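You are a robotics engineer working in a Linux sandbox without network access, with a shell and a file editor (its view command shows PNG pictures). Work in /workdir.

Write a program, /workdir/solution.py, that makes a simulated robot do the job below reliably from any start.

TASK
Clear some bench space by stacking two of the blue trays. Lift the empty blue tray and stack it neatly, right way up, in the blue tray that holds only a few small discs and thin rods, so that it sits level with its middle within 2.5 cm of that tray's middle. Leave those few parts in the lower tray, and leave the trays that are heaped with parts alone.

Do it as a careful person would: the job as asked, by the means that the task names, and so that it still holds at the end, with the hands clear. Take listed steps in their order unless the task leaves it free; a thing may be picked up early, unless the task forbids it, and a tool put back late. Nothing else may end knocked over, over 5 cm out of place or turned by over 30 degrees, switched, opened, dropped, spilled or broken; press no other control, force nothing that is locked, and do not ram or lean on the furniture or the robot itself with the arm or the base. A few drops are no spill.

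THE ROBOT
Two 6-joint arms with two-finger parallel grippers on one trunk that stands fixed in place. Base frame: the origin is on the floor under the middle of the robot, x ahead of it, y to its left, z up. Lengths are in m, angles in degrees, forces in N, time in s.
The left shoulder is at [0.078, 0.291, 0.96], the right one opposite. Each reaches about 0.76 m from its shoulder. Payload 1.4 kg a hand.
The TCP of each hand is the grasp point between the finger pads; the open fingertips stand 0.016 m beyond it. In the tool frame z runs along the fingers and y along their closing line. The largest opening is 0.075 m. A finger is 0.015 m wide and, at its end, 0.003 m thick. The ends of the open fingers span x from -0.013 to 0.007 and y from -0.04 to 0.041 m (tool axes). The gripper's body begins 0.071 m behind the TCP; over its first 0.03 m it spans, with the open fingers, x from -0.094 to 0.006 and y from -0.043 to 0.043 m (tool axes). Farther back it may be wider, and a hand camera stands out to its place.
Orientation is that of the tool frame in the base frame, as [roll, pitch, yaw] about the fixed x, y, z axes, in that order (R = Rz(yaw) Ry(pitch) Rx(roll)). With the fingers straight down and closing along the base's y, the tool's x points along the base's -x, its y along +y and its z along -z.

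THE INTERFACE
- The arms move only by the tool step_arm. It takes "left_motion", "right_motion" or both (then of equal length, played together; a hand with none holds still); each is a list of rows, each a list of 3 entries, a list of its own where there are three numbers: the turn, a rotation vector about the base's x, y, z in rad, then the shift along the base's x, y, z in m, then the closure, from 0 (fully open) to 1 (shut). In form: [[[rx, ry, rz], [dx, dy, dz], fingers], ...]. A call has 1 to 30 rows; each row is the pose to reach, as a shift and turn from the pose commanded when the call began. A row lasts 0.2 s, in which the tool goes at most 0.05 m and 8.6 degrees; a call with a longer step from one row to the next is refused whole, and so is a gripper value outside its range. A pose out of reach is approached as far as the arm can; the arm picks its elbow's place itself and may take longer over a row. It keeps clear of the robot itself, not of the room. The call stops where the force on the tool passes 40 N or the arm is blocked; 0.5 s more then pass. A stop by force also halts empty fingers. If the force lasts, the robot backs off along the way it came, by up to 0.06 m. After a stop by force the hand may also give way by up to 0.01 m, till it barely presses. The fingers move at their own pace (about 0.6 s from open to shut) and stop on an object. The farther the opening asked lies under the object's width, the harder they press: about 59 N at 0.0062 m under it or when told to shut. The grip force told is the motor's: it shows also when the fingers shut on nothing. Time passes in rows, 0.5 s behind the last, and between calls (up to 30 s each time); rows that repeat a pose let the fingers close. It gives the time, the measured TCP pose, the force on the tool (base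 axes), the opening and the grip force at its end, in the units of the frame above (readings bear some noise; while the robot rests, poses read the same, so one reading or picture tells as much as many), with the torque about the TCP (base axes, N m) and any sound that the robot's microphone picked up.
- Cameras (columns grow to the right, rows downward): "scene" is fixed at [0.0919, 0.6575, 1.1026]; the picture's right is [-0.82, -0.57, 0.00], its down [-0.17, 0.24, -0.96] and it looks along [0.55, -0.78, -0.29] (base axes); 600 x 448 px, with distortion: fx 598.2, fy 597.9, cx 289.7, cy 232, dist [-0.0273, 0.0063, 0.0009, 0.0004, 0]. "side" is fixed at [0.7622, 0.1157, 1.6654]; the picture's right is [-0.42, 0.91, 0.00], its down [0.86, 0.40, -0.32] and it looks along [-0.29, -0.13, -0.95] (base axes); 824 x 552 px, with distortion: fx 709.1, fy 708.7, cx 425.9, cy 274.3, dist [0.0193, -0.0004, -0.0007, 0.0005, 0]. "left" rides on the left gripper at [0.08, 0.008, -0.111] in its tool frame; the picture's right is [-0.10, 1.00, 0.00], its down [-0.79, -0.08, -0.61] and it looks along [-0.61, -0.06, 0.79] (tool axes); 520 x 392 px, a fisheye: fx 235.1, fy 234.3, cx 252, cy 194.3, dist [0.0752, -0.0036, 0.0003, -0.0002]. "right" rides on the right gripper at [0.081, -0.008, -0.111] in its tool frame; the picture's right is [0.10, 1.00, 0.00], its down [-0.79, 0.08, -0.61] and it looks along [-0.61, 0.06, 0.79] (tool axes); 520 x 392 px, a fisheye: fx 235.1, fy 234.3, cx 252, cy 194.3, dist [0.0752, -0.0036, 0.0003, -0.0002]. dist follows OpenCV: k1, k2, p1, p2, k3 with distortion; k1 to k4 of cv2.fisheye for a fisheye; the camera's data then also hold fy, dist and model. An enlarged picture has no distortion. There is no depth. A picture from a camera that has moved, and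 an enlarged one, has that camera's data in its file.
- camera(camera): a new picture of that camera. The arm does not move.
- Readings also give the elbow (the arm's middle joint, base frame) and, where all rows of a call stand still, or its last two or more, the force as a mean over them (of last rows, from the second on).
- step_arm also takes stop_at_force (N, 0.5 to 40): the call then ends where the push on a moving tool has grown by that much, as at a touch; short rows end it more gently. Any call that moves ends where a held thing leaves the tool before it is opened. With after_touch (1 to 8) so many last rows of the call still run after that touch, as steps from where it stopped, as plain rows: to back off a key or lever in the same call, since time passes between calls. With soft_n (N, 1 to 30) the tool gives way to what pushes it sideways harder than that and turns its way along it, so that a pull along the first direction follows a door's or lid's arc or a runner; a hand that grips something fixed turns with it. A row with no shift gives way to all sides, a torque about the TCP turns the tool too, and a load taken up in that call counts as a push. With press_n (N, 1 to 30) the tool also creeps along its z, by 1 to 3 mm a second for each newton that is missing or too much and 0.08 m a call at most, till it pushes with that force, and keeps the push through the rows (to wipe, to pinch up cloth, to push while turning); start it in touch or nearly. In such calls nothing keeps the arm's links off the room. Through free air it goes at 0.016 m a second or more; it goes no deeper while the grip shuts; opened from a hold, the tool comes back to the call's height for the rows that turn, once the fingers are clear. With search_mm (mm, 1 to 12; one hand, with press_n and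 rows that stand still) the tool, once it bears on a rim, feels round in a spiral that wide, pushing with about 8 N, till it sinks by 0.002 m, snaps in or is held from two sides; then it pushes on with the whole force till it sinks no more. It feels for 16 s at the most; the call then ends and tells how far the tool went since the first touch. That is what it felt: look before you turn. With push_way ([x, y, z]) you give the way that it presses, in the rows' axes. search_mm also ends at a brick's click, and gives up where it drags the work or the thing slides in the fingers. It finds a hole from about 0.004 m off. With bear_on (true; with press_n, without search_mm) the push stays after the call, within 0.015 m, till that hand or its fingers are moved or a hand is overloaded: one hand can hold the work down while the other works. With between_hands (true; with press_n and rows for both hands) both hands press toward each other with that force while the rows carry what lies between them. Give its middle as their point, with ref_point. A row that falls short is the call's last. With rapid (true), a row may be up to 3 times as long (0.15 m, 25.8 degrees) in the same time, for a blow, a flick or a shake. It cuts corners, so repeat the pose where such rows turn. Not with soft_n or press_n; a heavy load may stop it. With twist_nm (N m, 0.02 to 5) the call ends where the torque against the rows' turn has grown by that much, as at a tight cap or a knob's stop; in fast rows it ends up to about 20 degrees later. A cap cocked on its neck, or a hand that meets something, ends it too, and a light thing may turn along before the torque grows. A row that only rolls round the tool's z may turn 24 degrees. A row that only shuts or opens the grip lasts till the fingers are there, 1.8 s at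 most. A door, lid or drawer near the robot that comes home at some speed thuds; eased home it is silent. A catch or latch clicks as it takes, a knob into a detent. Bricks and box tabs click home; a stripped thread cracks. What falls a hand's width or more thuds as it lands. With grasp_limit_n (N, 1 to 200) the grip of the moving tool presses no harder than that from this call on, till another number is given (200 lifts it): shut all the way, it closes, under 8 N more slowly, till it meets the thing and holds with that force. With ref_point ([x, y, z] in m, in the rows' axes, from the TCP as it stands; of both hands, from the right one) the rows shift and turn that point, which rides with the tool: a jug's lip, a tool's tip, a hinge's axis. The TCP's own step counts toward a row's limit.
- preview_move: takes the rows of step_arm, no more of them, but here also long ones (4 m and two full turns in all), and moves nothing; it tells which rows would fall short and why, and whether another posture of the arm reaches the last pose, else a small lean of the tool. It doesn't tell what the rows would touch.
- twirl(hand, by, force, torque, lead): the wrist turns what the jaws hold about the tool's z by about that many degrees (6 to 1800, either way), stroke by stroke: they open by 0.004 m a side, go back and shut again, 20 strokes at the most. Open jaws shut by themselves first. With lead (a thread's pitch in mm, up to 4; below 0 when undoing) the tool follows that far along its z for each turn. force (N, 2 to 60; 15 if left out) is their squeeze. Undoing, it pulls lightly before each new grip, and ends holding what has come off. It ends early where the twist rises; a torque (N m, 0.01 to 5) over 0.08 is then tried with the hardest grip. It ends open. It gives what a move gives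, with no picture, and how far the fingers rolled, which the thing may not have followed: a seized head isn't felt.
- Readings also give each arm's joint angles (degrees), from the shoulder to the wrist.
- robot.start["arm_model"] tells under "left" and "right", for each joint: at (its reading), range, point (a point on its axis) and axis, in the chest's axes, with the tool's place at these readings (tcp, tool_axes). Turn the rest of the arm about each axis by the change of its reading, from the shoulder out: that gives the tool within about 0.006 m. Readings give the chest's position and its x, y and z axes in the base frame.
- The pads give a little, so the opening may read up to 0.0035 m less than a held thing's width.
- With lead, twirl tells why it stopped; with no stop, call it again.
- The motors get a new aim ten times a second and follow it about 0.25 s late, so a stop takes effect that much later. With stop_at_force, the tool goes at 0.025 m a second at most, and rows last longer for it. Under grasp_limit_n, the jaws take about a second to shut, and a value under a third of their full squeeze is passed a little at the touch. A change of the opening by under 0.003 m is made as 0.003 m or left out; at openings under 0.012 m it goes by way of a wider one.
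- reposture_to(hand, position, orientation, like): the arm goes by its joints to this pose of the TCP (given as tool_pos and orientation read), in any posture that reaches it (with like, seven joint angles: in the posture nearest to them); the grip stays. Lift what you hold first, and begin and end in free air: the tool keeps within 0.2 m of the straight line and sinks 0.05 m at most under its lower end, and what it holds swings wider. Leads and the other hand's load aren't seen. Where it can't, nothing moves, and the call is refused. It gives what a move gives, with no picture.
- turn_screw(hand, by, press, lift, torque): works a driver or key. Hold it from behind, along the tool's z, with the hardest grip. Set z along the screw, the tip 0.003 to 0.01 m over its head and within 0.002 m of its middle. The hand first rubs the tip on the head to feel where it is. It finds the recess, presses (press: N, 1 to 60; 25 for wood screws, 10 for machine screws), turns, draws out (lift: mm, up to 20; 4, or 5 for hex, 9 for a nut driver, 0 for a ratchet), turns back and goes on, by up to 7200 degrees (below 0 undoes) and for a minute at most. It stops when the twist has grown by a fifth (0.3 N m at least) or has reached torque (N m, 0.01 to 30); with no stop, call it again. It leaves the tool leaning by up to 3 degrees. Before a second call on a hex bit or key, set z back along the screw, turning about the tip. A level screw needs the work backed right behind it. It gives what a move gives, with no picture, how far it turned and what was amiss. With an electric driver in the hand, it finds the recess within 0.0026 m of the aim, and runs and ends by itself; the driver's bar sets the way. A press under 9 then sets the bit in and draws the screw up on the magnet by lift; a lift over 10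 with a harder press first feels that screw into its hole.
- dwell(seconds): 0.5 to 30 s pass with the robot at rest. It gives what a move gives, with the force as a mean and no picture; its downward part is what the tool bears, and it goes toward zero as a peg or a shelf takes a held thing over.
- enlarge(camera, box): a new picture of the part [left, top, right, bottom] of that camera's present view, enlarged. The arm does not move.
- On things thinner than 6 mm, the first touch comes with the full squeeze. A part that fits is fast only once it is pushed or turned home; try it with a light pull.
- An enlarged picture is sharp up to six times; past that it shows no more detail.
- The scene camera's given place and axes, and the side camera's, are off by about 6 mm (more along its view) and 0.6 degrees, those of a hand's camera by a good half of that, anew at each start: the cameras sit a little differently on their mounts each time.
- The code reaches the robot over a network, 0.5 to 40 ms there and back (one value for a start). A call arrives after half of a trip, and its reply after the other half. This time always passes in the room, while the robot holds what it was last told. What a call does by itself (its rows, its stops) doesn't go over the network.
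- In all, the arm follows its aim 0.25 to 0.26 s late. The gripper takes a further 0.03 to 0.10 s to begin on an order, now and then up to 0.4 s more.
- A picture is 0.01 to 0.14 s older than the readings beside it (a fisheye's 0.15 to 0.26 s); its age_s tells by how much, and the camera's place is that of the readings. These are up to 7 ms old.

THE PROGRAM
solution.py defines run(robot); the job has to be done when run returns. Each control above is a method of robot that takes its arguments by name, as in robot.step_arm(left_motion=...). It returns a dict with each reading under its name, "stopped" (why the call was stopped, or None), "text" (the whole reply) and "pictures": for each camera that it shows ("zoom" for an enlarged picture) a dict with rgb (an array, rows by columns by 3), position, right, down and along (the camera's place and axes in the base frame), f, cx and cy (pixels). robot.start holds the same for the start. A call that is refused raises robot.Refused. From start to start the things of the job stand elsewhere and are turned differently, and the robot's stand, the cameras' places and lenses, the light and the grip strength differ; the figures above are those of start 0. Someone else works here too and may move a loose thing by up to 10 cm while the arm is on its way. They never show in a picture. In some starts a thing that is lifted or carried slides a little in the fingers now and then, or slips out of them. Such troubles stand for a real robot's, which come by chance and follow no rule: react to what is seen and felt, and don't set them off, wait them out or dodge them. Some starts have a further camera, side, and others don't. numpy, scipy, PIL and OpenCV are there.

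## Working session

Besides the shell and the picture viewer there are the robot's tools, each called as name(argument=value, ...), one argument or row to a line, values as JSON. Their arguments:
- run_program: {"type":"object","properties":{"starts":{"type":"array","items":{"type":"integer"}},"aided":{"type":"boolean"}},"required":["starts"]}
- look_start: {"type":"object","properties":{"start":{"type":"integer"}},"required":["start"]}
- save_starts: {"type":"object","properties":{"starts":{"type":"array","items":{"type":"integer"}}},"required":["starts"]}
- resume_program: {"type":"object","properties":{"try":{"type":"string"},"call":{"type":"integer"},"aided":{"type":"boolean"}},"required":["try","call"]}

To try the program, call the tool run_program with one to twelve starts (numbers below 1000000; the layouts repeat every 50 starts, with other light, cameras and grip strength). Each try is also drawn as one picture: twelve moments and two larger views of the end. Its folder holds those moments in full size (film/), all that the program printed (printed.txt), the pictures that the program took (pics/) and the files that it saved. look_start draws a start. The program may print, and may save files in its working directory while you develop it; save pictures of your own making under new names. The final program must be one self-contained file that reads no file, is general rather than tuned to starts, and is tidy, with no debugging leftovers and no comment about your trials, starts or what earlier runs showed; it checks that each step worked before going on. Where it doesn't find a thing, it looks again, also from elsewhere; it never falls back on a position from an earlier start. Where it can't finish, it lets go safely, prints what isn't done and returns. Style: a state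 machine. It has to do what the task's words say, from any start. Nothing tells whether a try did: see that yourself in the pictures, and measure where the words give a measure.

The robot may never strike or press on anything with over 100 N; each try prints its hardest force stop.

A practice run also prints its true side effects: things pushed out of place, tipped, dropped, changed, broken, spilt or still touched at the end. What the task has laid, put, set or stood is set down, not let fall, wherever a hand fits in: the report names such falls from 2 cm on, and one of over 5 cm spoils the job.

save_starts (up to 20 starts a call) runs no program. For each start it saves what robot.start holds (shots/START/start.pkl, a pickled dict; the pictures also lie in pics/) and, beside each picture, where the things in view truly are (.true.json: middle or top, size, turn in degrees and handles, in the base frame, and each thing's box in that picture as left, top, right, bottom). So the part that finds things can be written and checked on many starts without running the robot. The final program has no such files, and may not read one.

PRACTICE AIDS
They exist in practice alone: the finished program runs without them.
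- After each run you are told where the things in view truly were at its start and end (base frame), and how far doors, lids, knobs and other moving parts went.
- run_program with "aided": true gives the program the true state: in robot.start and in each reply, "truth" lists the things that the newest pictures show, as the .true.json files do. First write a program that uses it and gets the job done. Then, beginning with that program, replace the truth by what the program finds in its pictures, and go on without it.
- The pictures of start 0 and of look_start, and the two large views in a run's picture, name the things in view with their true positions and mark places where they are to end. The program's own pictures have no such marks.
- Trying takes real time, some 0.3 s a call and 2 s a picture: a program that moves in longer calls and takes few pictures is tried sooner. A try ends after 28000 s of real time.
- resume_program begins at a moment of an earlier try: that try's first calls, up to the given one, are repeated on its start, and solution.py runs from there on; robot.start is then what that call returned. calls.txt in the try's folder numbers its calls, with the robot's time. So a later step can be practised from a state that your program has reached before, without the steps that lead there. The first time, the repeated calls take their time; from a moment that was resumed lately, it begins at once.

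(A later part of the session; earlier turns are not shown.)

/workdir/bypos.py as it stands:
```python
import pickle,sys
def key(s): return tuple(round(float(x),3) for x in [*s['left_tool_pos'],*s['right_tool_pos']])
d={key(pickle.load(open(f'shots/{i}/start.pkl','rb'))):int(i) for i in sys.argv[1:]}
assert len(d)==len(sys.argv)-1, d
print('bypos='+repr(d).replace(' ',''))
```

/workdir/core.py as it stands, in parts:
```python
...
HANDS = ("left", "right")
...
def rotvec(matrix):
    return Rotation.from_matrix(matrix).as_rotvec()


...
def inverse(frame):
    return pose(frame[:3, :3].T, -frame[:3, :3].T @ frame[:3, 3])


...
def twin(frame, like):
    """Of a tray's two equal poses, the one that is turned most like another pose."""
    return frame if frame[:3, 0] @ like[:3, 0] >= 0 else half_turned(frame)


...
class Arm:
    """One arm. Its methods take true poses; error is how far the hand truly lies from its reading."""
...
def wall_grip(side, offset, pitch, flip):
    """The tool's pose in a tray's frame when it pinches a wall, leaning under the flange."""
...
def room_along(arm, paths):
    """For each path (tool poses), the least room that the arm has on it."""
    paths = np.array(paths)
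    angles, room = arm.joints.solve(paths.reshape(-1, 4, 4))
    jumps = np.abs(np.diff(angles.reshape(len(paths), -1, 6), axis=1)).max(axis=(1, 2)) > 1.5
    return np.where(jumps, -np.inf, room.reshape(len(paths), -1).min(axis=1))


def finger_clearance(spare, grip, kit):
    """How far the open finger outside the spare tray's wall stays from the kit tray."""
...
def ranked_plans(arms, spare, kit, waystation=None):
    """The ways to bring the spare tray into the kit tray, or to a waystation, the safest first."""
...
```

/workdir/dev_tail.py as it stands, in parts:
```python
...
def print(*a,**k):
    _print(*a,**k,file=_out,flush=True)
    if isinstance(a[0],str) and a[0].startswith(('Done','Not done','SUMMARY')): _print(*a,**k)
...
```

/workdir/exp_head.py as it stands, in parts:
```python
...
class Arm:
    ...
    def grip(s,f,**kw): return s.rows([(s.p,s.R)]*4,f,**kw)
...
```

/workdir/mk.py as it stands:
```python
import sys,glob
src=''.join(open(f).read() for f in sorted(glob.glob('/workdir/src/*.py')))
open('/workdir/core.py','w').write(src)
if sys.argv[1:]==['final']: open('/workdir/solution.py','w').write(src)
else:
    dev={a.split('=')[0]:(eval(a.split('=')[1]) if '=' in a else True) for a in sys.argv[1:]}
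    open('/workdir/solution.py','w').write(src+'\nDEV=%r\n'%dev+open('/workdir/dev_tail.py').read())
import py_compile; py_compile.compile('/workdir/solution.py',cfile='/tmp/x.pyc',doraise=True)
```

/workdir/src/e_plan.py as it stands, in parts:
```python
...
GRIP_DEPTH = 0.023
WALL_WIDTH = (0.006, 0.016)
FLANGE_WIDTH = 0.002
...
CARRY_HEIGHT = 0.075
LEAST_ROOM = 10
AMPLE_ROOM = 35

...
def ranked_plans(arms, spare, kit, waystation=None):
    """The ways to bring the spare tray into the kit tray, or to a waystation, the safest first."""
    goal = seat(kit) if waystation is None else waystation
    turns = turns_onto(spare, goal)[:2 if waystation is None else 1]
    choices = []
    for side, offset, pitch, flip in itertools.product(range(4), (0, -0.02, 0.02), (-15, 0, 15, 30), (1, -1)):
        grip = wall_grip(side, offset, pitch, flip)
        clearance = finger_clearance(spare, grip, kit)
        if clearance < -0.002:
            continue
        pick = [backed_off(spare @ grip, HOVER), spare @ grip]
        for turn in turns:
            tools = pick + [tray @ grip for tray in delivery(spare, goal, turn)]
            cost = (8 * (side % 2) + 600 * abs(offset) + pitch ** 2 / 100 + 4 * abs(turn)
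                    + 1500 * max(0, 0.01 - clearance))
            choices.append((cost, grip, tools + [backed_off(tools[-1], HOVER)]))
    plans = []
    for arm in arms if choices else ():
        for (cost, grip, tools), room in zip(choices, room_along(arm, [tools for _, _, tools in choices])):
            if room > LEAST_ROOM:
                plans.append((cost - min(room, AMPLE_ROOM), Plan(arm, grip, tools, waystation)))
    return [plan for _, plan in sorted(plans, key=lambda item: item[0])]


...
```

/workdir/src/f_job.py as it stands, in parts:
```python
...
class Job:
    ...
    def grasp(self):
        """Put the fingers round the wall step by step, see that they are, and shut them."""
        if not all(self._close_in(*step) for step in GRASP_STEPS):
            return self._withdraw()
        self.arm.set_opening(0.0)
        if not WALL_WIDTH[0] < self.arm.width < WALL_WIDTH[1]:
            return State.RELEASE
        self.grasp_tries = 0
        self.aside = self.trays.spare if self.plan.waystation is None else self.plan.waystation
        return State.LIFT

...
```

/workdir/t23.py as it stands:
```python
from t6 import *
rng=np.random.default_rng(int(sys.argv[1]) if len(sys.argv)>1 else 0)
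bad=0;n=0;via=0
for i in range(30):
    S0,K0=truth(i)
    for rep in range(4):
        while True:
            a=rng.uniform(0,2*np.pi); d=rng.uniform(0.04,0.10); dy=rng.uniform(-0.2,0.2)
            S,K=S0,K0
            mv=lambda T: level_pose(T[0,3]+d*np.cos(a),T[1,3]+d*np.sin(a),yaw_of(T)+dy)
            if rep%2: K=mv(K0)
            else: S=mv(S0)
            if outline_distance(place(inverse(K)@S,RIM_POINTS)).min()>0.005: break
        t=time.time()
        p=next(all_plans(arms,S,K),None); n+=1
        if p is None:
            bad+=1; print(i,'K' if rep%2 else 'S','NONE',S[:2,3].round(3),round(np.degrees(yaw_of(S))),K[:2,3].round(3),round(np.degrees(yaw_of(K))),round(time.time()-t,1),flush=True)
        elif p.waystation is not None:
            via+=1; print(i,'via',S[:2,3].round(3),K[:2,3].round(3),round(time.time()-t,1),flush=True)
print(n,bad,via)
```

```bash
cd /workdir && cat t6.py | head -30; cat > t31.py <<'E'
import sys,pickle,glob,numpy as np
from core import *
import core
class R:  # fake rig
    pass
def arms_of(start):
    rig=R(); rig.readings=start
    return [Arm(rig,h) for h in HANDS]
for run in sys.argv[1:]:
    d=pickle.load(open('runs/%s/log.pkl'%run,'rb'))
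    arms=arms_of(d['start'])
    seen=0
    for e in d['log']:
        if e['spare'] is None: continue
        S,K=e['spare'],e['kit']
        tilt=np.degrees(np.arccos(S[2,2]))
        if 0.805<S[2,3]<0.818 and tilt>4 and e['args'] and len(e['args'])==1:
            rel=inverse(twin(K,S))@S
            print(run,e['n'],'rel',(rel[:3,3]*1000).round(0),np.degrees(rotvec(rel[:3,:3])).round(1))
            for p in ranked_plans(arms,S,K)[:8]:
                room=room_along(p.arm,[p.tools])[0]
                print('   ',p.arm.hand,(p.grip[:3,3]*1000).round(0),p.grip[:3,2].round(2),'clear %.1f'%(1000*finger_clearance(S,p.grip,K)),'room %.0f'%room)
            print('    per side', [round(1000*max(finger_clearance(S,wall_grip(s,0,pi,f),K) for pi in (-15,0,15,30) for f in (1,-1)),1) for s in range(4)])
            break
E
python t31.py 032_start{0,1,3,8,10,12,17,26}
```

```text
from devlib import *
s=start(0)
class A: pass
arms=[]
for h in HANDS:
    a=A(); a.joints=Kinematics(s,h); a.hand=h; arms.append(a)
G={ (sd,o,p,f):wall_grip(sd,o,p,f) for sd,o,p,f in itertools.product(range(4), (0, -0.02, 0.02), (-15, 0, 15, 30), (1, -1))}
def desc(p,S,K):
    k=[k for k,g in G.items() if np.allclose(g,p.grip)][0]
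    turn=np.degrees(yaw_of(p.tools[-2]@inverse(p.grip))-yaw_of(S)); turn=(turn+180)%360-180
    return p.arm.hand,k,round(turn),round(room_along(p.arm,[p.tools])[0]),round(finger_clearance(S,p.grip,K)*1000)
if __name__=='__main__':
  for i in range(30):
    S,K=truth(i); t=time.time()
    P=ranked_plans(arms,S,K)
    print(i,len(P),desc(P[0],S,K) if P else None,round(time.time()-t,2))
032_start0 8 rel [ 4.  1. 27.] [ 0.1 -7.2  0.1]
    left [99.  0. -8.] [-0.52  0.   -0.86] clear 10.6 room 47
    left [98. -4. -9.] [-0.5   0.26 -0.83] clear 7.6 room 38
    left [98.  4. -9.] [-0.5  -0.26 -0.83] clear 9.0 room 32
    left [ 99. -20.  -8.] [-0.52  0.   -0.86] clear 10.6 room 51
    left [99. 20. -8.] [-0.52  0.   -0.86] clear 10.7 room 43
    left [ 98. -16.  -9.] [-0.5  -0.26 -0.83] clear 9.0 room 35
    left [98. 16. -9.] [-0.5   0.26 -0.83] clear 7.6 room 41
    left [ 98. -24.  -9.] [-0.5   0.26 -0.83] clear 7.5 room 36
    per side [np.float64(10.6), np.float64(-2.8), np.float64(-14.3), np.float64(-3.2)]
032_start1 7 rel [ 1. 14. 26.] [ 5.2 -0.4 -0.4]
    left [99. 20. -8.] [-0.52  0.   -0.86] clear -1.0 room 41
    right [98. 24. -9.] [-0.5  -0.26 -0.83] clear -1.3 room 35
    right [99. 20. -8.] [-0.52  0.   -0.86] clear -1.5 room 29
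    right [99. 20. -8.] [-0.52  0.   -0.86] clear -1.0 room 21
    per side [np.float64(-2.8), np.float64(10.4), np.float64(-4.1), np.float64(-15.4)]
032_start3 7 rel [-21.   0.  26.] [ 0.2  7.3 -0.5]
    right [-98.   4.  -9.] [ 0.5  -0.26 -0.83] clear 14.7 room 32
    right [-98.   8. -10.] [ 0.45 -0.5  -0.74] clear 14.1 room 58
    right [-98.  24.  -9.] [ 0.5  -0.26 -0.83] clear 14.6 room 35
    right [-98.  28. -10.] [ 0.45 -0.5  -0.74] clear 13.9 room 58
    right [-98. -12. -10.] [ 0.45 -0.5  -0.74] clear 14.3 room 59
    right [-98. -16.  -9.] [ 0.5  -0.26 -0.83] clear 14.9 room 23
    right [-20. 134.  -8.] [-0.   -0.52 -0.86] clear -1.8 room 50
    right [-24. 133.  -9.] [ 0.26 -0.5  -0.83] clear -0.8 room 38
    per side [np.float64(-16.2), np.float64(-3.4), np.float64(15.5), np.float64(-4.3)]
032_start8 12 rel [-1.  4. 25.] [ 5.   0.1 -0. ]
    right [  0. 134.  -8.] [-0.   -0.52 -0.86] clear 7.9 room 54
    right [  4. 133.  -9.] [-0.26 -0.5  -0.83] clear 6.3 room 49
    right [ -4. 133.  -9.] [ 0.26 -0.5  -0.83] clear 4.9 room 37
    right [-20. 134.  -8.] [-0.   -0.52 -0.86] clear 8.0 room 52
    right [ 20. 134.  -8.] [-0.   -0.52 -0.86] clear 7.9 room 52
    left [  8. 133. -10.] [-0.5  -0.45 -0.74] clear 4.8 room 48
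    right [  8. 133. -10.] [-0.5  -0.45 -0.74] clear 4.8 room 40
    left [  4. 133.  -9.] [-0.26 -0.5  -0.83] clear 6.3 room 24
    per side [np.float64(-5.0), np.float64(7.9), np.float64(-4.4), np.float64(-14.5)]
032_start10 10 rel [-5.  3. 27.] [4.8 0.5 0.1]
    right [  0. 134.  -8.] [-0.   -0.52 -0.86] clear 8.9 room 43
    left [  4. 133.  -9.] [-0.26 -0.5  -0.83] clear 7.4 room 46
    right [ -4. 133.  -9.] [ 0.26 -0.5  -0.83] clear 7.5 room 34
    right [  4. 133.  -9.] [-0.26 -0.5  -0.83] clear 5.9 room 50
    right [ -4. 133.  -9.] [ 0.26 -0.5  -0.83] clear 6.2 room 31
    right [  0. 134.  -8.] [-0.   -0.52 -0.86] clear 9.0 room 24
    right [-20. 134.  -8.] [-0.   -0.52 -0.86] clear 9.1 room 40
    right [ 20. 134.  -8.] [-0.   -0.52 -0.86] clear 8.7 room 45
    per side [np.float64(-4.1), np.float64(9.0), np.float64(-1.2), np.float64(-12.8)]
032_start12 10 rel [ 3. -1. 26.] [-0.2 -7.2 -0.8]
    left [99.  0. -8.] [-0.52  0.   -0.86] clear 9.5 room 46
    left [98.  4. -9.] [-0.5  -0.26 -0.83] clear 7.8 room 34
    left [98. -4. -9.] [-0.5   0.26 -0.83] clear 6.4 room 41
    left [ 99. -20.  -8.] [-0.52  0.   -0.86] clear 9.5 room 49
    left [99. 20. -8.] [-0.52  0.   -0.86] clear 9.4 room 43
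    left [ 98. -16.  -9.] [-0.5  -0.26 -0.83] clear 7.9 room 36
    left [ 98. -24.  -9.] [-0.5   0.26 -0.83] clear 6.5 room 39
    left [98. 16. -9.] [-0.5   0.26 -0.83] clear 6.4 room 44
    per side [np.float64(9.5), np.float64(-4.3), np.float64(-14.7), np.float64(-3.7)]
032_start17 13 rel [ 7. -0. 25.] [ 0.3 -7.4  1.6]
    left [99.  0. -8.] [-0.52  0.   -0.86] clear 9.5 room 39
    left [98. -4. -9.] [-0.5   0.26 -0.83] clear 6.4 room 32
    left [ 99. -20.  -8.] [-0.52  0.   -0.86] clear 9.4 room 43
    left [99. 20. -8.] [-0.52  0.   -0.86] clear 9.6 room 34
    left [98.  4. -9.] [-0.5  -0.26 -0.83] clear 7.9 room 24
    left [98. 16. -9.] [-0.5   0.26 -0.83] clear 6.5 room 34
    left [ 98. -16.  -9.] [-0.5  -0.26 -0.83] clear 7.8 room 28
    left [ 98. -24.  -9.] [-0.5   0.26 -0.83] clear 6.3 room 29
    per side [np.float64(9.5), np.float64(-3.7), np.float64(-16.6), np.float64(-4.9)]
032_start26 10 rel [-25.  -1.  26.] [0.2 7.7 0.4]
    right [-20. 134.  -8.] [-0.   -0.52 -0.86] clear -0.9 room 58
    right [-24. 133.  -9.] [ 0.26 -0.5  -0.83] clear -1.1 room 48
    per side [np.float64(-16.9), np.float64(-3.3), np.float64(19.4), np.float64(-4.2)]
```

```bash
cd /workdir && sed -i 's/^WALL_WIDTH = (0.006, 0.016)/WALL_WIDTH = (0.006, 0.011)/' src/e_plan.py && python - <<'E'
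p='/workdir/src/f_job.py'
s=open(p).read()
s=s.replace('''"""Put the fingers round the wall step by step, see that they are, and shut them."""''','''"""Put the fingers round the wall step by step, shut them, and feel that they hold one wall and no more."""''')
open(p,'w').write(s)
E
B=$(python bypos.py 1 26 5 14 19 21) && python mk.py $B noside "dropat={1:1.0,26:0.96,5:1.0,14:1.0,19:0.98,21:1.0}" && tail -c 300 solution.py
```

```text
  print('SUMMARY', ' '.join('%s:%d'%(k.name[:4],v) for k,v in _D['job'].visits.items()), 'fails', sum(not e['ok'] for e in _D['log']), 'swings', _D.get('sw'))
        _pickle.dump(dict(log=_D['log'], start={k:v for k,v in robot.start.items() if k not in ('pictures','truth')}), open('log.pkl','wb'))
```

run_program(
  starts=[1,26,5,14,19,21],
  aided=true,
)

```text
start 1: the program ran to its end; ended at 238 s after 274 calls; force stops 0; side effects: none; picture: runs/033_start1/film.png
truly, at the start (base frame, m): spare tray middle [0.611, -0.064, 0.768], turned 135.0 degrees; kit tray middle [0.511, 0.255, 0.768], turned -140.0 degrees; insulating sleeve middle [0.416, 0.278, 0.755], turned -40.0 degrees; insulating sleeve middle [0.433, 0.258, 0.755], turned -49.0 degrees; insulating sleeve middle [0.451, 0.237, 0.755], turned -58.0 degrees; wired heater core middle [0.539, 0.246, 0.757], turned -45.0 degrees; wired heater core middle [0.565, 0.22, 0.757], turned -49.0 degrees; wired heater core middle [0.591, 0.194, 0.757], turned -53.0 degrees
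truly, at the end (base frame, m): spare tray middle [0.522, 0.253, 0.796], turned -142.0 degrees; kit tray middle [0.521, 0.253, 0.768], turned -142.0 degrees; insulating sleeve middle [0.425, 0.277, 0.755], turned -41.0 degrees; insulating sleeve middle [0.442, 0.256, 0.755], turned -51.0 degrees; insulating sleeve middle [0.459, 0.235, 0.755], turned -60.0 degrees
truly, parts that move: middle left small parts cabinet drawer slides from 0 (shut) to 125 (open) mm: 0 at the start, 0 to 0 on the way, 0 at the end; middle second small parts cabinet drawer slides from 0 (shut) to 125 (open) mm: 0 at the start, 0 to 0 on the way, 0 at the end; bottom left small parts cabinet drawer slides from 0 (shut) to 125 (open) mm: 0 at the start, 0 to 0 on the way, 0 at the end; bottom second small parts cabinet drawer slides from 0 (shut) to 125 (open) mm: 0 at the start, 0 to 0 on the way, 0 at the end
Done: the empty tray sits level in the tray with the few parts.
SUMMARY SURV:8 CHOO:7 APPR:4 GRAS:4 LIFT:3 CARR:2 SET_:2 RELE:3 ALIG:2 INSE:1 fails 0 swings ['l1', 'l9', 'l18', 'i20']

start 26: the program ran to its end; ended at 106 s after 127 calls; force stops 0; side effects: none; picture: runs/033_start26/film.png
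truly, at the start (base frame, m): spare tray middle [0.648, -0.136, 0.768], turned 135.0 degrees; kit tray middle [0.408, 0.159, 0.768], turned -21.0 degrees; wired heater core middle [0.402, 0.188, 0.757], turned 74.0 degrees; wired heater core middle [0.412, 0.224, 0.757], turned 70.0 degrees; wired heater core middle [0.423, 0.259, 0.757], turned 66.0 degrees; insulating sleeve middle [0.453, 0.115, 0.755], turned 61.0 degrees; insulating sleeve middle [0.444, 0.09, 0.755], turned 70.0 degrees; insulating sleeve middle [0.434, 0.065, 0.755], turned 79.0 degrees; disc tub lid middle [0.764, 0.156, 0.798], turned -45.0 degrees; disc tub middle [0.764, 0.156, 0.775], turned -45.0 degrees; plastic shell middle [0.704, 0.486, 0.869], turned 45.0 degrees
truly, at the end (base frame, m): spare tray middle [0.405, 0.157, 0.796], turned 159.0 degrees; kit tray middle [0.404, 0.157, 0.768], turned -21.0 degrees; wired heater core middle [0.409, 0.221, 0.757], turned 70.0 degrees
Done: the empty tray sits level in the tray with the few parts.
SUMMARY SURV:3 CHOO:2 APPR:2 GRAS:2 LIFT:2 CARR:2 SET_:1 RELE:2 ALIG:1 INSE:1 fails 0 swings ['l0', 'l0', 'i1']

start 5: the program ran to its end; ended at 137 s after 164 calls; force stops 0; side effects: none; picture: runs/033_start5/film.png
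truly, at the start (base frame, m): spare tray middle [0.59, -0.103, 0.768], turned 135.0 degrees; kit tray middle [0.452, 0.202, 0.768], turned -150.0 degrees; insulating sleeve middle [0.389, 0.194, 0.755], turned -68.0 degrees; insulating sleeve middle [0.376, 0.218, 0.755], turned -59.0 degrees; insulating sleeve middle [0.362, 0.241, 0.755], turned -50.0 degrees; wired heater core middle [0.478, 0.188, 0.757], turned -55.0 degrees; wired heater core middle [0.499, 0.157, 0.757], turned -59.0 degrees; wired heater core middle [0.52, 0.127, 0.757], turned -63.0 degrees
truly, at the end (base frame, m): spare tray middle [0.448, 0.195, 0.796], turned -150.0 degrees; kit tray middle [0.448, 0.196, 0.768], turned -150.0 degrees; insulating sleeve middle [0.371, 0.213, 0.755], turned -58.0 degrees; insulating sleeve middle [0.385, 0.19, 0.755], turned -68.0 degrees; top left small parts cabinet drawer middle [0.7, 0.481, 0.984], slid to 0.0 (shut 0.0, open 0.125); wired heater core middle [0.474, 0.183, 0.757], turned -55.0 degrees
truly, parts that move: top left small parts cabinet drawer slides from 0 (shut) to 125 (open) mm: 0 at the start, 0 to 0 on the way, 0 at the end
Done: the empty tray sits level in the tray with the few parts.
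SUMMARY SURV:3 CHOO:2 APPR:2 GRAS:2 LIFT:2 CARR:2 SET_:1 RELE:2 ALIG:3 INSE:2 fails 0 swings ['l1', 'l2', 'i4', 'i3']

start 14: the program ran to its end; ended at 130 s after 150 calls; force stops 0; side effects: none; picture: runs/033_start14/film.png
truly, at the start (base frame, m): spare tray middle [0.636, -0.034, 0.768], turned 135.0 degrees; kit tray middle [0.406, 0.174, 0.768], turned -56.0 degrees; wired heater core middle [0.418, 0.201, 0.757], turned 39.0 degrees; wired heater core middle [0.446, 0.224, 0.757], turned 35.0 degrees; insulating sleeve middle [0.418, 0.112, 0.755], turned 26.0 degrees; insulating sleeve middle [0.395, 0.097, 0.755], turned 35.0 degrees; insulating sleeve middle [0.373, 0.082, 0.755], turned 44.0 degrees; wired heater core middle [0.475, 0.247, 0.757], turned 31.0 degrees; disc tub lid middle [0.764, 0.156, 0.798], turned -45.0 degrees
truly, at the end (base frame, m): spare tray middle [0.4, 0.177, 0.796], turned 123.0 degrees; kit tray middle [0.4, 0.177, 0.768], turned -57.0 degrees; wired heater core middle [0.412, 0.204, 0.756], turned 38.0 degrees; insulating sleeve middle [0.411, 0.115, 0.755], turned 25.0 degrees; insulating sleeve middle [0.389, 0.1, 0.755], turned 34.0 degrees; insulating sleeve middle [0.366, 0.085, 0.755], turned 44.0 degrees
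truly, parts that move: top left small parts cabinet drawer slides from 0 (shut) to 125 (open) mm: 0 at the start, 0 to 0 on the way, 0 at the end; middle left small parts cabinet drawer slides from 0 (shut) to 125 (open) mm: 0 at the start, 0 to 0 on the way, 0 at the end; bottom left small parts cabinet drawer slides from 0 (shut) to 125 (open) mm: 0 at the start, 0 to 0 on the way, 0 at the end
Done: the empty tray sits level in the tray with the few parts.
SUMMARY SURV:4 CHOO:3 APPR:3 GRAS:3 LIFT:2 CARR:2 SET_:1 RELE:2 ALIG:1 INSE:1 fails 0 swings ['l4', 'l1', 'i1']

start 19: the program ran to its end; ended at 167 s after 180 calls; force stops 0; side effects: none; picture: runs/033_start19/film.png
truly, at the start (base frame, m): spare tray middle [0.702, -0.172, 0.768], turned 135.0 degrees; kit tray middle [0.542, 0.071, 0.768], turned -46.0 degrees; insulating sleeve middle [0.525, -0.025, 0.755], turned 54.0 degrees; wired heater core middle [0.55, 0.1, 0.757], turned 49.0 degrees; insulating sleeve middle [0.545, -0.006, 0.755], turned 45.0 degrees; insulating sleeve middle [0.564, 0.012, 0.755], turned 36.0 degrees; wired heater core middle [0.574, 0.128, 0.757], turned 45.0 degrees; wired heater core middle [0.599, 0.155, 0.757], turned 41.0 degrees
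truly, at the end (base frame, m): spare tray middle [0.535, 0.066, 0.796], turned 133.0 degrees; kit tray middle [0.535, 0.066, 0.768], turned -47.0 degrees
Done: the empty tray sits level in the tray with the few parts.
SUMMARY SURV:5 CHOO:4 APPR:2 GRAS:2 LIFT:2 CARR:2 SET_:1 RELE:2 ALIG:3 INSE:2 fails 0 swings ['l3', 'l2', 'i1', 'i2']

start 21: the program ran to its end; ended at 128 s after 135 calls; force stops 0; side effects: none; picture: runs/033_start21/film.png
truly, at the start (base frame, m): spare tray middle [0.634, -0.041, 0.768], turned 135.0 degrees; kit tray middle [0.457, 0.152, 0.768], turned -30.0 degrees; wired heater core middle [0.456, 0.181, 0.757], turned 65.0 degrees; wired heater core middle [0.472, 0.214, 0.757], turned 61.0 degrees; wired heater core middle [0.488, 0.248, 0.757], turned 57.0 degrees; insulating sleeve middle [0.494, 0.101, 0.755], turned 52.0 degrees; insulating sleeve middle [0.48, 0.077, 0.755], turned 61.0 degrees; insulating sleeve middle [0.467, 0.054, 0.755], turned 70.0 degrees; disc tub lid middle [0.764, 0.156, 0.798], turned -45.0 degrees; disc tub middle [0.764, 0.156, 0.775], turned -45.0 degrees
truly, at the end (base frame, m): spare tray middle [0.451, 0.15, 0.796], turned 149.0 degrees; kit tray middle [0.451, 0.15, 0.768], turned -31.0 degrees; wired heater core middle [0.45, 0.18, 0.757], turned 64.0 degrees; insulating sleeve middle [0.488, 0.099, 0.755], turned 51.0 degrees; top left small parts cabinet drawer middle [0.735, 0.517, 0.984], slid to 0.0 (shut 0.0, open 0.125); plastic shell middle [0.704, 0.486, 0.869], turned 45.0 degrees; insulating sleeve middle [0.475, 0.076, 0.755], turned 60.0 degrees
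truly, parts that move: top left small parts cabinet drawer slides from 0 (shut) to 125 (open) mm: 0 at the start, 0 to 0 on the way, 0 at the end
Done: the empty tray sits level in the tray with the few parts.
SUMMARY SURV:4 CHOO:3 APPR:2 GRAS:2 LIFT:2 CARR:2 SET_:1 RELE:2 ALIG:1 INSE:1 fails 0 swings ['l0', 'l1', 'i1']
```

```bash
cd /workdir && cut -c1-170 runs/033_start19/dev.txt | sed -n 18,48p; python t31.py 033_start{1,19,5,14,21}; cut -c1-170 runs/033_start1/dev.txt | sed -n 16,200p | grep -v "track ok"
```

```text
SET_ASIDE t=42
RELEASE t=42
SURVEY t=49
  #8 track ok 4.8s S(554 59 812 y132.7 t7.2)[552 61 811 y133 t8] K(544 70 786 y133.1 t0.0)[542 72 786 y134 t0] 0.99 1.00
CHOOSE t=54
    right swing 3  grip [  3. 132.  -6.] z [-0.24 -0.54 -0.81] err [ 1.1  0.6 -0.5 -0.7  1.6  0.8] w 0.0333
SURVEY t=54
  #9 track ok 0.5s S(554 59 811 y132.8 t7.5)[552 61 811 y133 t8] K(545 69 786 y133.1 t0.0)[542 72 786 y134 t0] 0.97 1.00
CHOOSE t=75
    right swing 3  grip [  3. 132.  -6.] z [-0.24 -0.54 -0.81] err [ 4.2  7.3 -0.6 -0.   0.1  0.4] w 0.0333
SURVEY t=75
  #10 track ok 0.5s S(554 60 812 y132.8 t7.3)[552 61 811 y133 t8] K(545 69 786 y133.3 t0.0)[542 72 786 y134 t0] 0.97 1.00
CHOOSE t=93
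    right swing 0  grip [-24. 133.  -9.] z [ 0.26 -0.5  -0.83] err [ 1.6  2.2 -3.4 -2.5  0.7  0.3] w 0.0333
APPROACH t=93
  #11 track ok 0.3s S(554 59 812 y133.0 t7.2)[552 61 811 y133 t8] K(546 70 786 y133.5 t0.0)[542 72 786 y134 t0] 0.94 1.00
GRASP t=100
  #12 track ok 0.3s S(554 59 812 y132.9 t7.1)[552 61 811 y133 t8] K(546 70 786 y133.5 t0.0)[542 72 786 y134 t0] 0.94 1.00
  #13 track ok 0.3s S(553 59 812 y132.9 t7.0)[552 61 811 y133 t8] K(545 70 786 y133.5 t0.0)[542 72 786 y134 t0] 0.97 1.00
  #14 track ok 0.4s S(554 59 812 y132.9 t7.1)[552 61 811 y133 t8] K(546 71 786 y133.5 t0.0)[542 72 786 y134 t0] 0.97 0.98
    right swing 0  grip [-24. 133.  -9.] z [ 0.26 -0.5  -0.83] err [ 4.1 -4.8 -5.2 -2.1  0.8  0.3] w 0.0087
LIFT t=110
  #15 track ok 0.3s S(549 60 849 y132.8 t2.0)[545 62 849 y133 t2] K(545 71 786 y133.2 t0.0)[542 72 786 y134 t0] 0.97 1.00
  #16 track ok 0.4s S(550 61 863 y133.0 t0.3)[547 63 863 y133 t0] K(545 71 786 y133.2 t0.0)[542 72 786 y134 t0] 0.94 1.00
    right swing 2  grip [-23. 134.  -9.] z [ 0.27 -0.52 -0.81] err [ 1.1 -1.9 -8.4 -1.9  0.4  0.6] w 0.0087
CARRY t=116
  #17 track ok 0.4s S(546 68 862 y133.1 t0.1)[544 70 863 y133 t0] K(545 70 786 y133.3 t0.0)[542 72 786 y134 t0] 0.94 1.00
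    right swing 2  grip [-23. 134.  -9.] z [ 0.27 -0.52 -0.81] err [ 2.2 -4.6 -8.  -1.9  0.5  0.3] w 0.0087
ALIGN t=119
  #18 track ok 0.3s S(552 72 848 y133.3 t5.0)[550 73 848 y134 t5] K(545 71 786 y133.1 t0.0)[542 72 786 y134 t0] 0.92 1.00
    right swing 2  grip [-23. 134.  -9.] z [ 0.27 -0.52 -0.81] err [ 2.9 -4.  -7.6 -1.9  0.5  0.2] w 0.0087 rel [-3.6 -5.1 61.9 -3.1  3.9  0.2] corners [39.6 25.7 26.5 12
033_start1 7 rel [-1. 15. 27.] [ 5.2 -0.1  0.7]
    left [99. 20. -8.] [-0.52  0.   -0.86] clear -1.1 room 41
    right [98. 24. -9.] [-0.5  -0.26 -0.83] clear -1.4 room 34
    right [99. 20. -8.] [-0.52  0.   -0.86] clear -1.7 room 28
    right [99. 20. -8.] [-0.52  0.   -0.86] clear -1.1 room 21
    per side [np.float64(-3.0), np.float64(10.6), np.float64(-3.5), np.float64(-15.1)]
033_start19 8 rel [-14.   1.  25.] [-0.2  7.2 -0.3]
    per side [np.float64(-16.5), np.float64(-4.5), np.float64(10.3), np.float64(-3.9)]
033_start5 8 rel [ 5.  3. 25.] [-0.1 -7.5  1.1]
    right [99.  0. -8.] [-0.52  0.   -0.86] clear 9.5 room 43
    left [99.  0. -8.] [-0.52  0.   -0.86] clear 9.5 room 39
    left [98. -4. -9.] [-0.5   0.26 -0.83] clear 7.9 room 40
    right [98.  4. -9.] [-0.5  -0.26 -0.83] clear 7.9 room 52
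    right [ 99. -20.  -8.] [-0.52  0.   -0.86] clear 9.6 room 40
    left [ 99. -20.  -8.] [-0.52  0.   -0.86] clear 9.6 room 40
    right [99. 20. -8.] [-0.52  0.   -0.86] clear 9.5 room 45
    left [99. 20. -8.] [-0.52  0.   -0.86] clear 9.5 room 37
    per side [np.float64(9.5), np.float64(-4.0), np.float64(-16.0), np.float64(-4.0)]
033_start21 7 rel [-8. -0. 25.] [ 0.1  6.9 -0.2]
    per side [np.float64(-16.3), np.float64(-4.5), np.float64(8.5), np.float64(-4.7)]
    FORCED DROP AT 1.0
SET_ASIDE t=40
RELEASE t=40
SURVEY t=46
CHOOSE t=52
    left swing 0  grip [99. 20. -8.] z [-0.52  0.   -0.86] err [-0.7 -0.7  0.4  1.5 -3.4 -0.7] w 0.0328
APPROACH t=52
GRASP t=59
    left swing 0  grip [99. 20. -8.] z [-0.52  0.   -0.86] err [-10.3  -1.1  -3.6   2.9  -3.6   2. ] w 0.0092
LIFT t=78
    left swing 9  grip [104.  37.   5.] z [-0.65 -0.01 -0.76] err [-1.1 -9.7  7.8 -1.1 -2.4 -2.3] w 0.0087
SET_ASIDE t=81
RELEASE t=84
SURVEY t=91
CHOOSE t=95
    left swing 9  grip [104.  37.   5.] z [-0.65 -0.01 -0.76] err [-0.8 -0.6  1.2  1.9 -2.9 -0.4] w 0.0333
SURVEY t=95
CHOOSE t=112
    right swing 0  grip [99.  0. -8.] z [-0.52  0.   -0.86] err [ 3.   3.   0.9  0.3  2.8 -0.4] w 0.0325
APPROACH t=112
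GRASP t=121
    right swing 0  grip [99.  0. -8.] z [-0.52  0.   -0.86] err [-0.7 -2.4 -4.3 -5.4  1.9 -1.2] w 0.0204
SURVEY t=137
CHOOSE t=144
    right swing 0  grip [99.  0. -8.] z [-0.52  0.   -0.86] err [ 6.6  4.7 -0.4  0.5  3.3 -0.3] w 0.0325
SURVEY t=144
CHOOSE t=162
    right swing 0  grip [99.  0. -8.] z [-0.52  0.   -0.86] err [ 5.   2.   3.4 -2.5  0.7 -0.5] w 0.0325
SURVEY t=162
CHOOSE t=167
    left swing 0  grip [99. 20. -8.] z [-0.52  0.   -0.86] err [ 1.1  0.6 -0.5  1.6 -3.1 -0.9] w 0.0333
APPROACH t=167
GRASP t=173
    left swing 0  grip [99. 20. -8.] z [-0.52  0.   -0.86] err [-8.  -1.1 -3.2  2.9 -3.1  3.7] w 0.0092
LIFT t=190
    left swing 18  grip [96. 38.  1.] z [-0.75 -0.03 -0.65] err [ 1.  -2.5  4.  -0.7 -1.9 -2.2] w 0.0084
CARRY t=202
    left swing 19  grip [94. 37. -2.] z [-0.76 -0.02 -0.65] err [ 0.4 -2.3  0.9 -0.6 -2.3 -2.8] w 0.0084
ALIGN t=205
    left swing 19  grip [95. 38. -1.] z [-0.76 -0.03 -0.65] err [ 0.7 -2.   1.9 -0.3 -2.  -2.3] w 0.0084 rel [ -5.7 -10.2  60.5  -4.    3.8  -0.2] corners [40.1 21.7 27.6
ALIGN t=209
    left swing 19  grip [95. 39. -1.] z [-0.76 -0.03 -0.65] err [ 0.7 -2.   2.5 -0.3 -2.1 -2. ] w 0.0084 rel [-4.4 -4.1 62.5 -2.6  4.1  0.1] corners [39.4 27.5 25.7 13.9]
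INSERT t=212
    left swing 20  grip [103.  41.  -3.] z [-0.78 -0.04 -0.63] err [-3.2 -8.9  0.   0.5 -2.8 -1.7] w 0.0084 rel [-2.  -2.7 28.1  0.   0.   1. ] corners [-8.  -7.9 -8.  -7
RELEASE t=226
SURVEY t=234
Done: the empty tray sits level in the tray with the few parts.
SUMMARY SURV:8 CHOO:7 APPR:4 GRAS:4 LIFT:3 CARR:2 SET_:2 RELE:3 ALIG:2 INSE:1 fails 0 swings ['l1', 'l9', 'l18', 'i20']
```

```bash
cd /workdir && python - <<'E'
p='/workdir/src/e_plan.py'
s=open(p).read()
s=s.replace("        if clearance < -0.002:\n","        if clearance < LEAST_CLEARANCE:\n")
s=s.replace("LEAST_ROOM = 10\n","LEAST_CLEARANCE = -0.004\nLEAST_ROOM = 10\n")
open(p,'w').write(s)
E
python t6.py > /tmp/plans_before.txt; python mk.py final && python t6.py > /tmp/plans_after.txt; diff <(sed 's/^\([0-9]*\) [0-9]* /\1 /; s/ [0-9.]*$//' /tmp/plans_before.txt) <(sed 's/^\([0-9]*\) [0-9]* /\1 /; s/ [0-9.]*$//' /tmp/plans_after.txt) && echo "best plans unchanged"; python t31.py 033_start{19,21} 032_start26; python t23.py 3 | tail -5; awk 'length>120{print FILENAME": "FNR}' solution.py; python -m pyflakes solution.py 2>&1 | head; wc -l solution.py; grep -n -i "dev\|debug\|start [0-9]\|trial\|open(" solution.py
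```

```text
best plans unchanged
033_start19 8 rel [-14.   1.  25.] [-0.2  7.2 -0.3]
    right [-20. 134.  -8.] [-0.   -0.52 -0.86] clear -2.4 room 43
    right [-24. 133.  -9.] [ 0.26 -0.5  -0.83] clear -2.8 room 50
    right [-16. 133.  -9.] [-0.26 -0.5  -0.83] clear -3.9 room 36
    right [-20. 134.  -8.] [-0.   -0.52 -0.86] clear -3.1 room 20
    left [-16. 133.  -9.] [-0.26 -0.5  -0.83] clear -3.9 room 16
    right [-24. 133.  -9.] [ 0.26 -0.5  -0.83] clear -2.2 room 11
    per side [np.float64(-16.5), np.float64(-4.5), np.float64(10.3), np.float64(-3.9)]
033_start21 7 rel [-8. -0. 25.] [ 0.1  6.9 -0.2]
    right [-20. 134.  -8.] [-0.   -0.52 -0.86] clear -2.2 room 51
    right [-24. 133.  -9.] [ 0.26 -0.5  -0.83] clear -2.7 room 54
    right [-16. 133.  -9.] [-0.26 -0.5  -0.83] clear -3.7 room 44
    left [-16. 133.  -9.] [-0.26 -0.5  -0.83] clear -3.7 room 26
    right [-20. 134.  -8.] [-0.   -0.52 -0.86] clear -2.9 room 14
    per side [np.float64(-16.3), np.float64(-4.5), np.float64(8.5), np.float64(-4.7)]
032_start26 10 rel [-25.  -1.  26.] [0.2 7.7 0.4]
    right [  0. 134.  -8.] [-0.   -0.52 -0.86] clear -3.6 room 56
    right [ -4. 133.  -9.] [ 0.26 -0.5  -0.83] clear -3.8 room 51
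    right [-20. 134.  -8.] [-0.   -0.52 -0.86] clear -0.9 room 58
    right [-24. 133.  -9.] [ 0.26 -0.5  -0.83] clear -1.1 room 48
    right [-16. 133.  -9.] [-0.26 -0.5  -0.83] clear -2.4 room 49
    left [-12. 133. -10.] [-0.5  -0.45 -0.74] clear -3.8 room 42
    right [-12. 133. -10.] [-0.5  -0.45 -0.74] clear -3.8 room 41
    left [ -16. -133.   -9.] [-0.26  0.5  -0.83] clear -3.3 room 19
    per side [np.float64(-16.9), np.float64(-3.3), np.float64(19.4), np.float64(-4.2)]
4 via [ 0.652 -0.175] [0.414 0.157] 1.1
120 0 1
python3.13: No module named pyflakes
1269 solution.py
178:    """The inverse covariance of a pose, from the standard deviations of its shift and turn."""
```

```bash
cd /workdir && python - <<'E'
p='/workdir/src/e_plan.py'
s=open(p).read()
s=s.replace("+ 1500 * max(0, 0.01 - clearance))","+ 1500 * max(0, 0.01 - clearance) + 6000 * max(0, -clearance))")
open(p,'w').write(s)
E
python mk.py final && python t6.py > /tmp/plans_after.txt; diff <(sed 's/^\([0-9]*\) [0-9]* /\1 /; s/ [0-9.]*$//' /tmp/plans_before.txt) <(sed 's/^\([0-9]*\) [0-9]* /\1 /; s/ [0-9.]*$//' /tmp/plans_after.txt) && echo "best plans unchanged"; python t31.py 032_start26 | head -4; awk 'length>120{print FILENAME": "FNR}' solution.py; python - <<'E'
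import ast,re
src=open('/workdir/solution.py').read()
t=ast.parse(src)
names=set()
for n in ast.walk(t):
    if isinstance(n,(ast.FunctionDef,ast.ClassDef)): names.add(n.name)
for n in t.body:
    if isinstance(n,ast.Assign):
        for x in n.targets:
            if isinstance(x,ast.Name): names.add(x.id)
    if isinstance(n,(ast.Import,ast.ImportFrom)):
        for a in n.names: names.add(a.asname or a.name)
print('used once:',[n for n in names if len(re.findall(r'\b'+n+r'\b',src))<2])
E
cp solution.py good_v3.py; tail -5 solution.py
```

```text
14c14
< 13 ('right', (0, 0, 30, 1), 88, 24, -1)
---
> 13 ('left', (0, 0.02, 0, -1), 88, 19, 1)
032_start26 10 rel [-25.  -1.  26.] [0.2 7.7 0.4]
    right [-20. 134.  -8.] [-0.   -0.52 -0.86] clear -0.9 room 58
    right [-24. 133.  -9.] [ 0.26 -0.5  -0.83] clear -1.1 room 48
    right [  0. 134.  -8.] [-0.   -0.52 -0.86] clear -3.6 room 56
used once: ['carry', 'insert', 'survey', 'lift', 'choose', 'align', 'approach', 'give_up']
        return entering(twin(self.trays.kit, self.trays.spare), self.corner, lean, press, depth)


def run(robot):
    Job(robot).run()
```

run_program(
  starts=[113,134,125,163],
)

```text
start 113: the program ran to its end; ended at 78 s after 98 calls; force stops 0; side effects: none; picture: runs/034_start113/film.png
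truly, at the start (base frame, m): spare tray middle [0.613, -0.053, 0.768], turned 135.0 degrees; kit tray middle [0.486, 0.205, 0.768], turned -137.0 degrees; insulating sleeve middle [0.39, 0.223, 0.755], turned -37.0 degrees; insulating sleeve middle [0.409, 0.204, 0.755], turned -46.0 degrees; insulating sleeve middle [0.427, 0.184, 0.755], turned -55.0 degrees; wired heater core middle [0.515, 0.198, 0.757], turned -42.0 degrees; wired heater core middle [0.542, 0.173, 0.757], turned -46.0 degrees; wired heater core middle [0.57, 0.148, 0.757], turned -50.0 degrees; plastic shell middle [0.669, 0.45, 0.869], turned 45.0 degrees; plastic shell middle [0.69, 0.472, 0.869], turned 49.0 degrees; fibre wick middle [0.738, 0.383, 0.867], turned 45.0 degrees; top left small parts cabinet drawer middle [0.7, 0.481, 0.984], slid to 0.0 (shut 0.0, open 0.125); middle left small parts cabinet drawer middle [0.7, 0.481, 0.887], slid to 0.0 (shut 0.0, open 0.125); disc tub lid middle [0.728, 0.12, 0.798], turned -45.0 degrees; plastic shell middle [0.711, 0.493, 0.869], turned 53.0 degrees; fibre wick middle [0.76, 0.404, 0.867], turned 49.0 degrees
truly, at the end (base frame, m): spare tray middle [0.487, 0.201, 0.796], turned -137.0 degrees; kit tray middle [0.487, 0.201, 0.768], turned -137.0 degrees; top left small parts cabinet drawer middle [0.7, 0.481, 0.984], slid to 0.0 (shut 0.0, open 0.125)
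truly, parts that move: top left small parts cabinet drawer slides from 0 (shut) to 125 (open) mm: 0 at the start, 0 to 0 on the way, 0 at the end; middle left small parts cabinet drawer slides from 0 (shut) to 125 (open) mm: 0 at the start, 0 to 0 on the way, 0 at the end; middle second small parts cabinet drawer slides from 0 (shut) to 125 (open) mm: 0 at the start, 0 to 0 on the way, 0 at the end; bottom second small parts cabinet drawer slides from 0 (shut) to 125 (open) mm: 0 at the start, 0 to 0 on the way, 0 at the end; bottom left small parts cabinet drawer slides from 0 (shut) to 125 (open) mm: 0 at the start, 0 to 0 on the way, 0 at the end
Done: the empty tray sits level in the tray with the few parts.

start 134: the program ran to its end; ended at 73 s after 95 calls; force stops 0; side effects: none; picture: runs/034_start134/film.png
truly, at the start (base frame, m): spare tray middle [0.649, -0.112, 0.768], turned 135.0 degrees; kit tray middle [0.467, 0.1, 0.768], turned -47.0 degrees; wired heater core middle [0.474, 0.129, 0.757], turned 48.0 degrees; insulating sleeve middle [0.448, 0.004, 0.755], turned 53.0 degrees; insulating sleeve middle [0.468, 0.023, 0.755], turned 44.0 degrees; wired heater core middle [0.499, 0.156, 0.757], turned 44.0 degrees; insulating sleeve middle [0.488, 0.041, 0.755], turned 35.0 degrees; burnt silicone disc middle [0.514, 0.071, 0.756], turned 33.0 degrees; wired heater core middle [0.524, 0.184, 0.757], turned 40.0 degrees
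truly, at the end (base frame, m): spare tray middle [0.463, 0.101, 0.796], turned 132.0 degrees; kit tray middle [0.463, 0.101, 0.768], turned -48.0 degrees
truly, parts that move: middle left small parts cabinet drawer slides from 0 (shut) to 125 (open) mm: 0 at the start, 0 to 0 on the way, 0 at the end; bottom left small parts cabinet drawer slides from 0 (shut) to 125 (open) mm: 0 at the start, 0 to 0 on the way, 0 at the end; bottom second small parts cabinet drawer slides from 0 (shut) to 125 (open) mm: 0 at the start, 0 to 0 on the way, 0 at the end; middle second small parts cabinet drawer slides from 0 (shut) to 125 (open) mm: 0 at the start, 0 to 0 on the way, 0 at the end
Done: the empty tray sits level in the tray with the few parts.

start 125: the program ran to its end; ended at 73 s after 96 calls; force stops 0; side effects: none; picture: runs/034_start125/film.png
truly, at the start (base frame, m): spare tray middle [0.618, -0.117, 0.768], turned 135.0 degrees; kit tray middle [0.423, 0.062, 0.768], turned -58.0 degrees; wired heater core middle [0.436, 0.089, 0.757], turned 37.0 degrees; insulating sleeve middle [0.387, -0.029, 0.755], turned 42.0 degrees; insulating sleeve middle [0.41, -0.014, 0.755], turned 33.0 degrees; wired heater core middle [0.465, 0.111, 0.757], turned 33.0 degrees; insulating sleeve middle [0.432, 0.0, 0.755], turned 24.0 degrees; wired heater core middle [0.495, 0.133, 0.757], turned 29.0 degrees
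truly, at the end (base frame, m): spare tray middle [0.419, 0.065, 0.796], turned 122.0 degrees; kit tray middle [0.418, 0.065, 0.768], turned -58.0 degrees
Done: the empty tray sits level in the tray with the few parts.

start 163: the program ran to its end; ended at 75 s after 98 calls; force stops 0; side effects: none; picture: runs/034_start163/film.png
truly, at the start (base frame, m): spare tray middle [0.613, -0.053, 0.768], turned 135.0 degrees; kit tray middle [0.486, 0.205, 0.768], turned -137.0 degrees; insulating sleeve middle [0.39, 0.224, 0.755], turned -37.0 degrees; insulating sleeve middle [0.409, 0.204, 0.755], turned -46.0 degrees; insulating sleeve middle [0.427, 0.184, 0.755], turned -55.0 degrees; wired heater core middle [0.515, 0.198, 0.757], turned -42.0 degrees; wired heater core middle [0.542, 0.173, 0.757], turned -46.0 degrees; wired heater core middle [0.57, 0.148, 0.757], turned -50.0 degrees; plastic shell middle [0.669, 0.451, 0.869], turned 45.0 degrees; disc tub lid middle [0.728, 0.12, 0.798], turned -45.0 degrees; plastic shell middle [0.69, 0.472, 0.869], turned 49.0 degrees
truly, at the end (base frame, m): spare tray middle [0.488, 0.201, 0.796], turned -138.0 degrees; kit tray middle [0.487, 0.201, 0.768], turned -138.0 degrees; top left small parts cabinet drawer middle [0.7, 0.482, 0.984], slid to 0.0 (shut 0.0, open 0.125)
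truly, parts that move: top left small parts cabinet drawer slides from 0 (shut) to 125 (open) mm: 0 at the start, 0 to 0 on the way, 0 at the end; middle second small parts cabinet drawer slides from 0 (shut) to 125 (open) mm: 0 at the start, 0 to 0 on the way, 0 at the end; bottom second small parts cabinet drawer slides from 0 (shut) to 125 (open) mm: 0 at the start, 0 to 0 on the way, 0 at the end; bottom left small parts cabinet drawer slides from 0 (shut) to 125 (open) mm: 0 at the start, 0 to 0 on the way, 0 at the end
Done: the empty tray sits level in the tray with the few parts.
```

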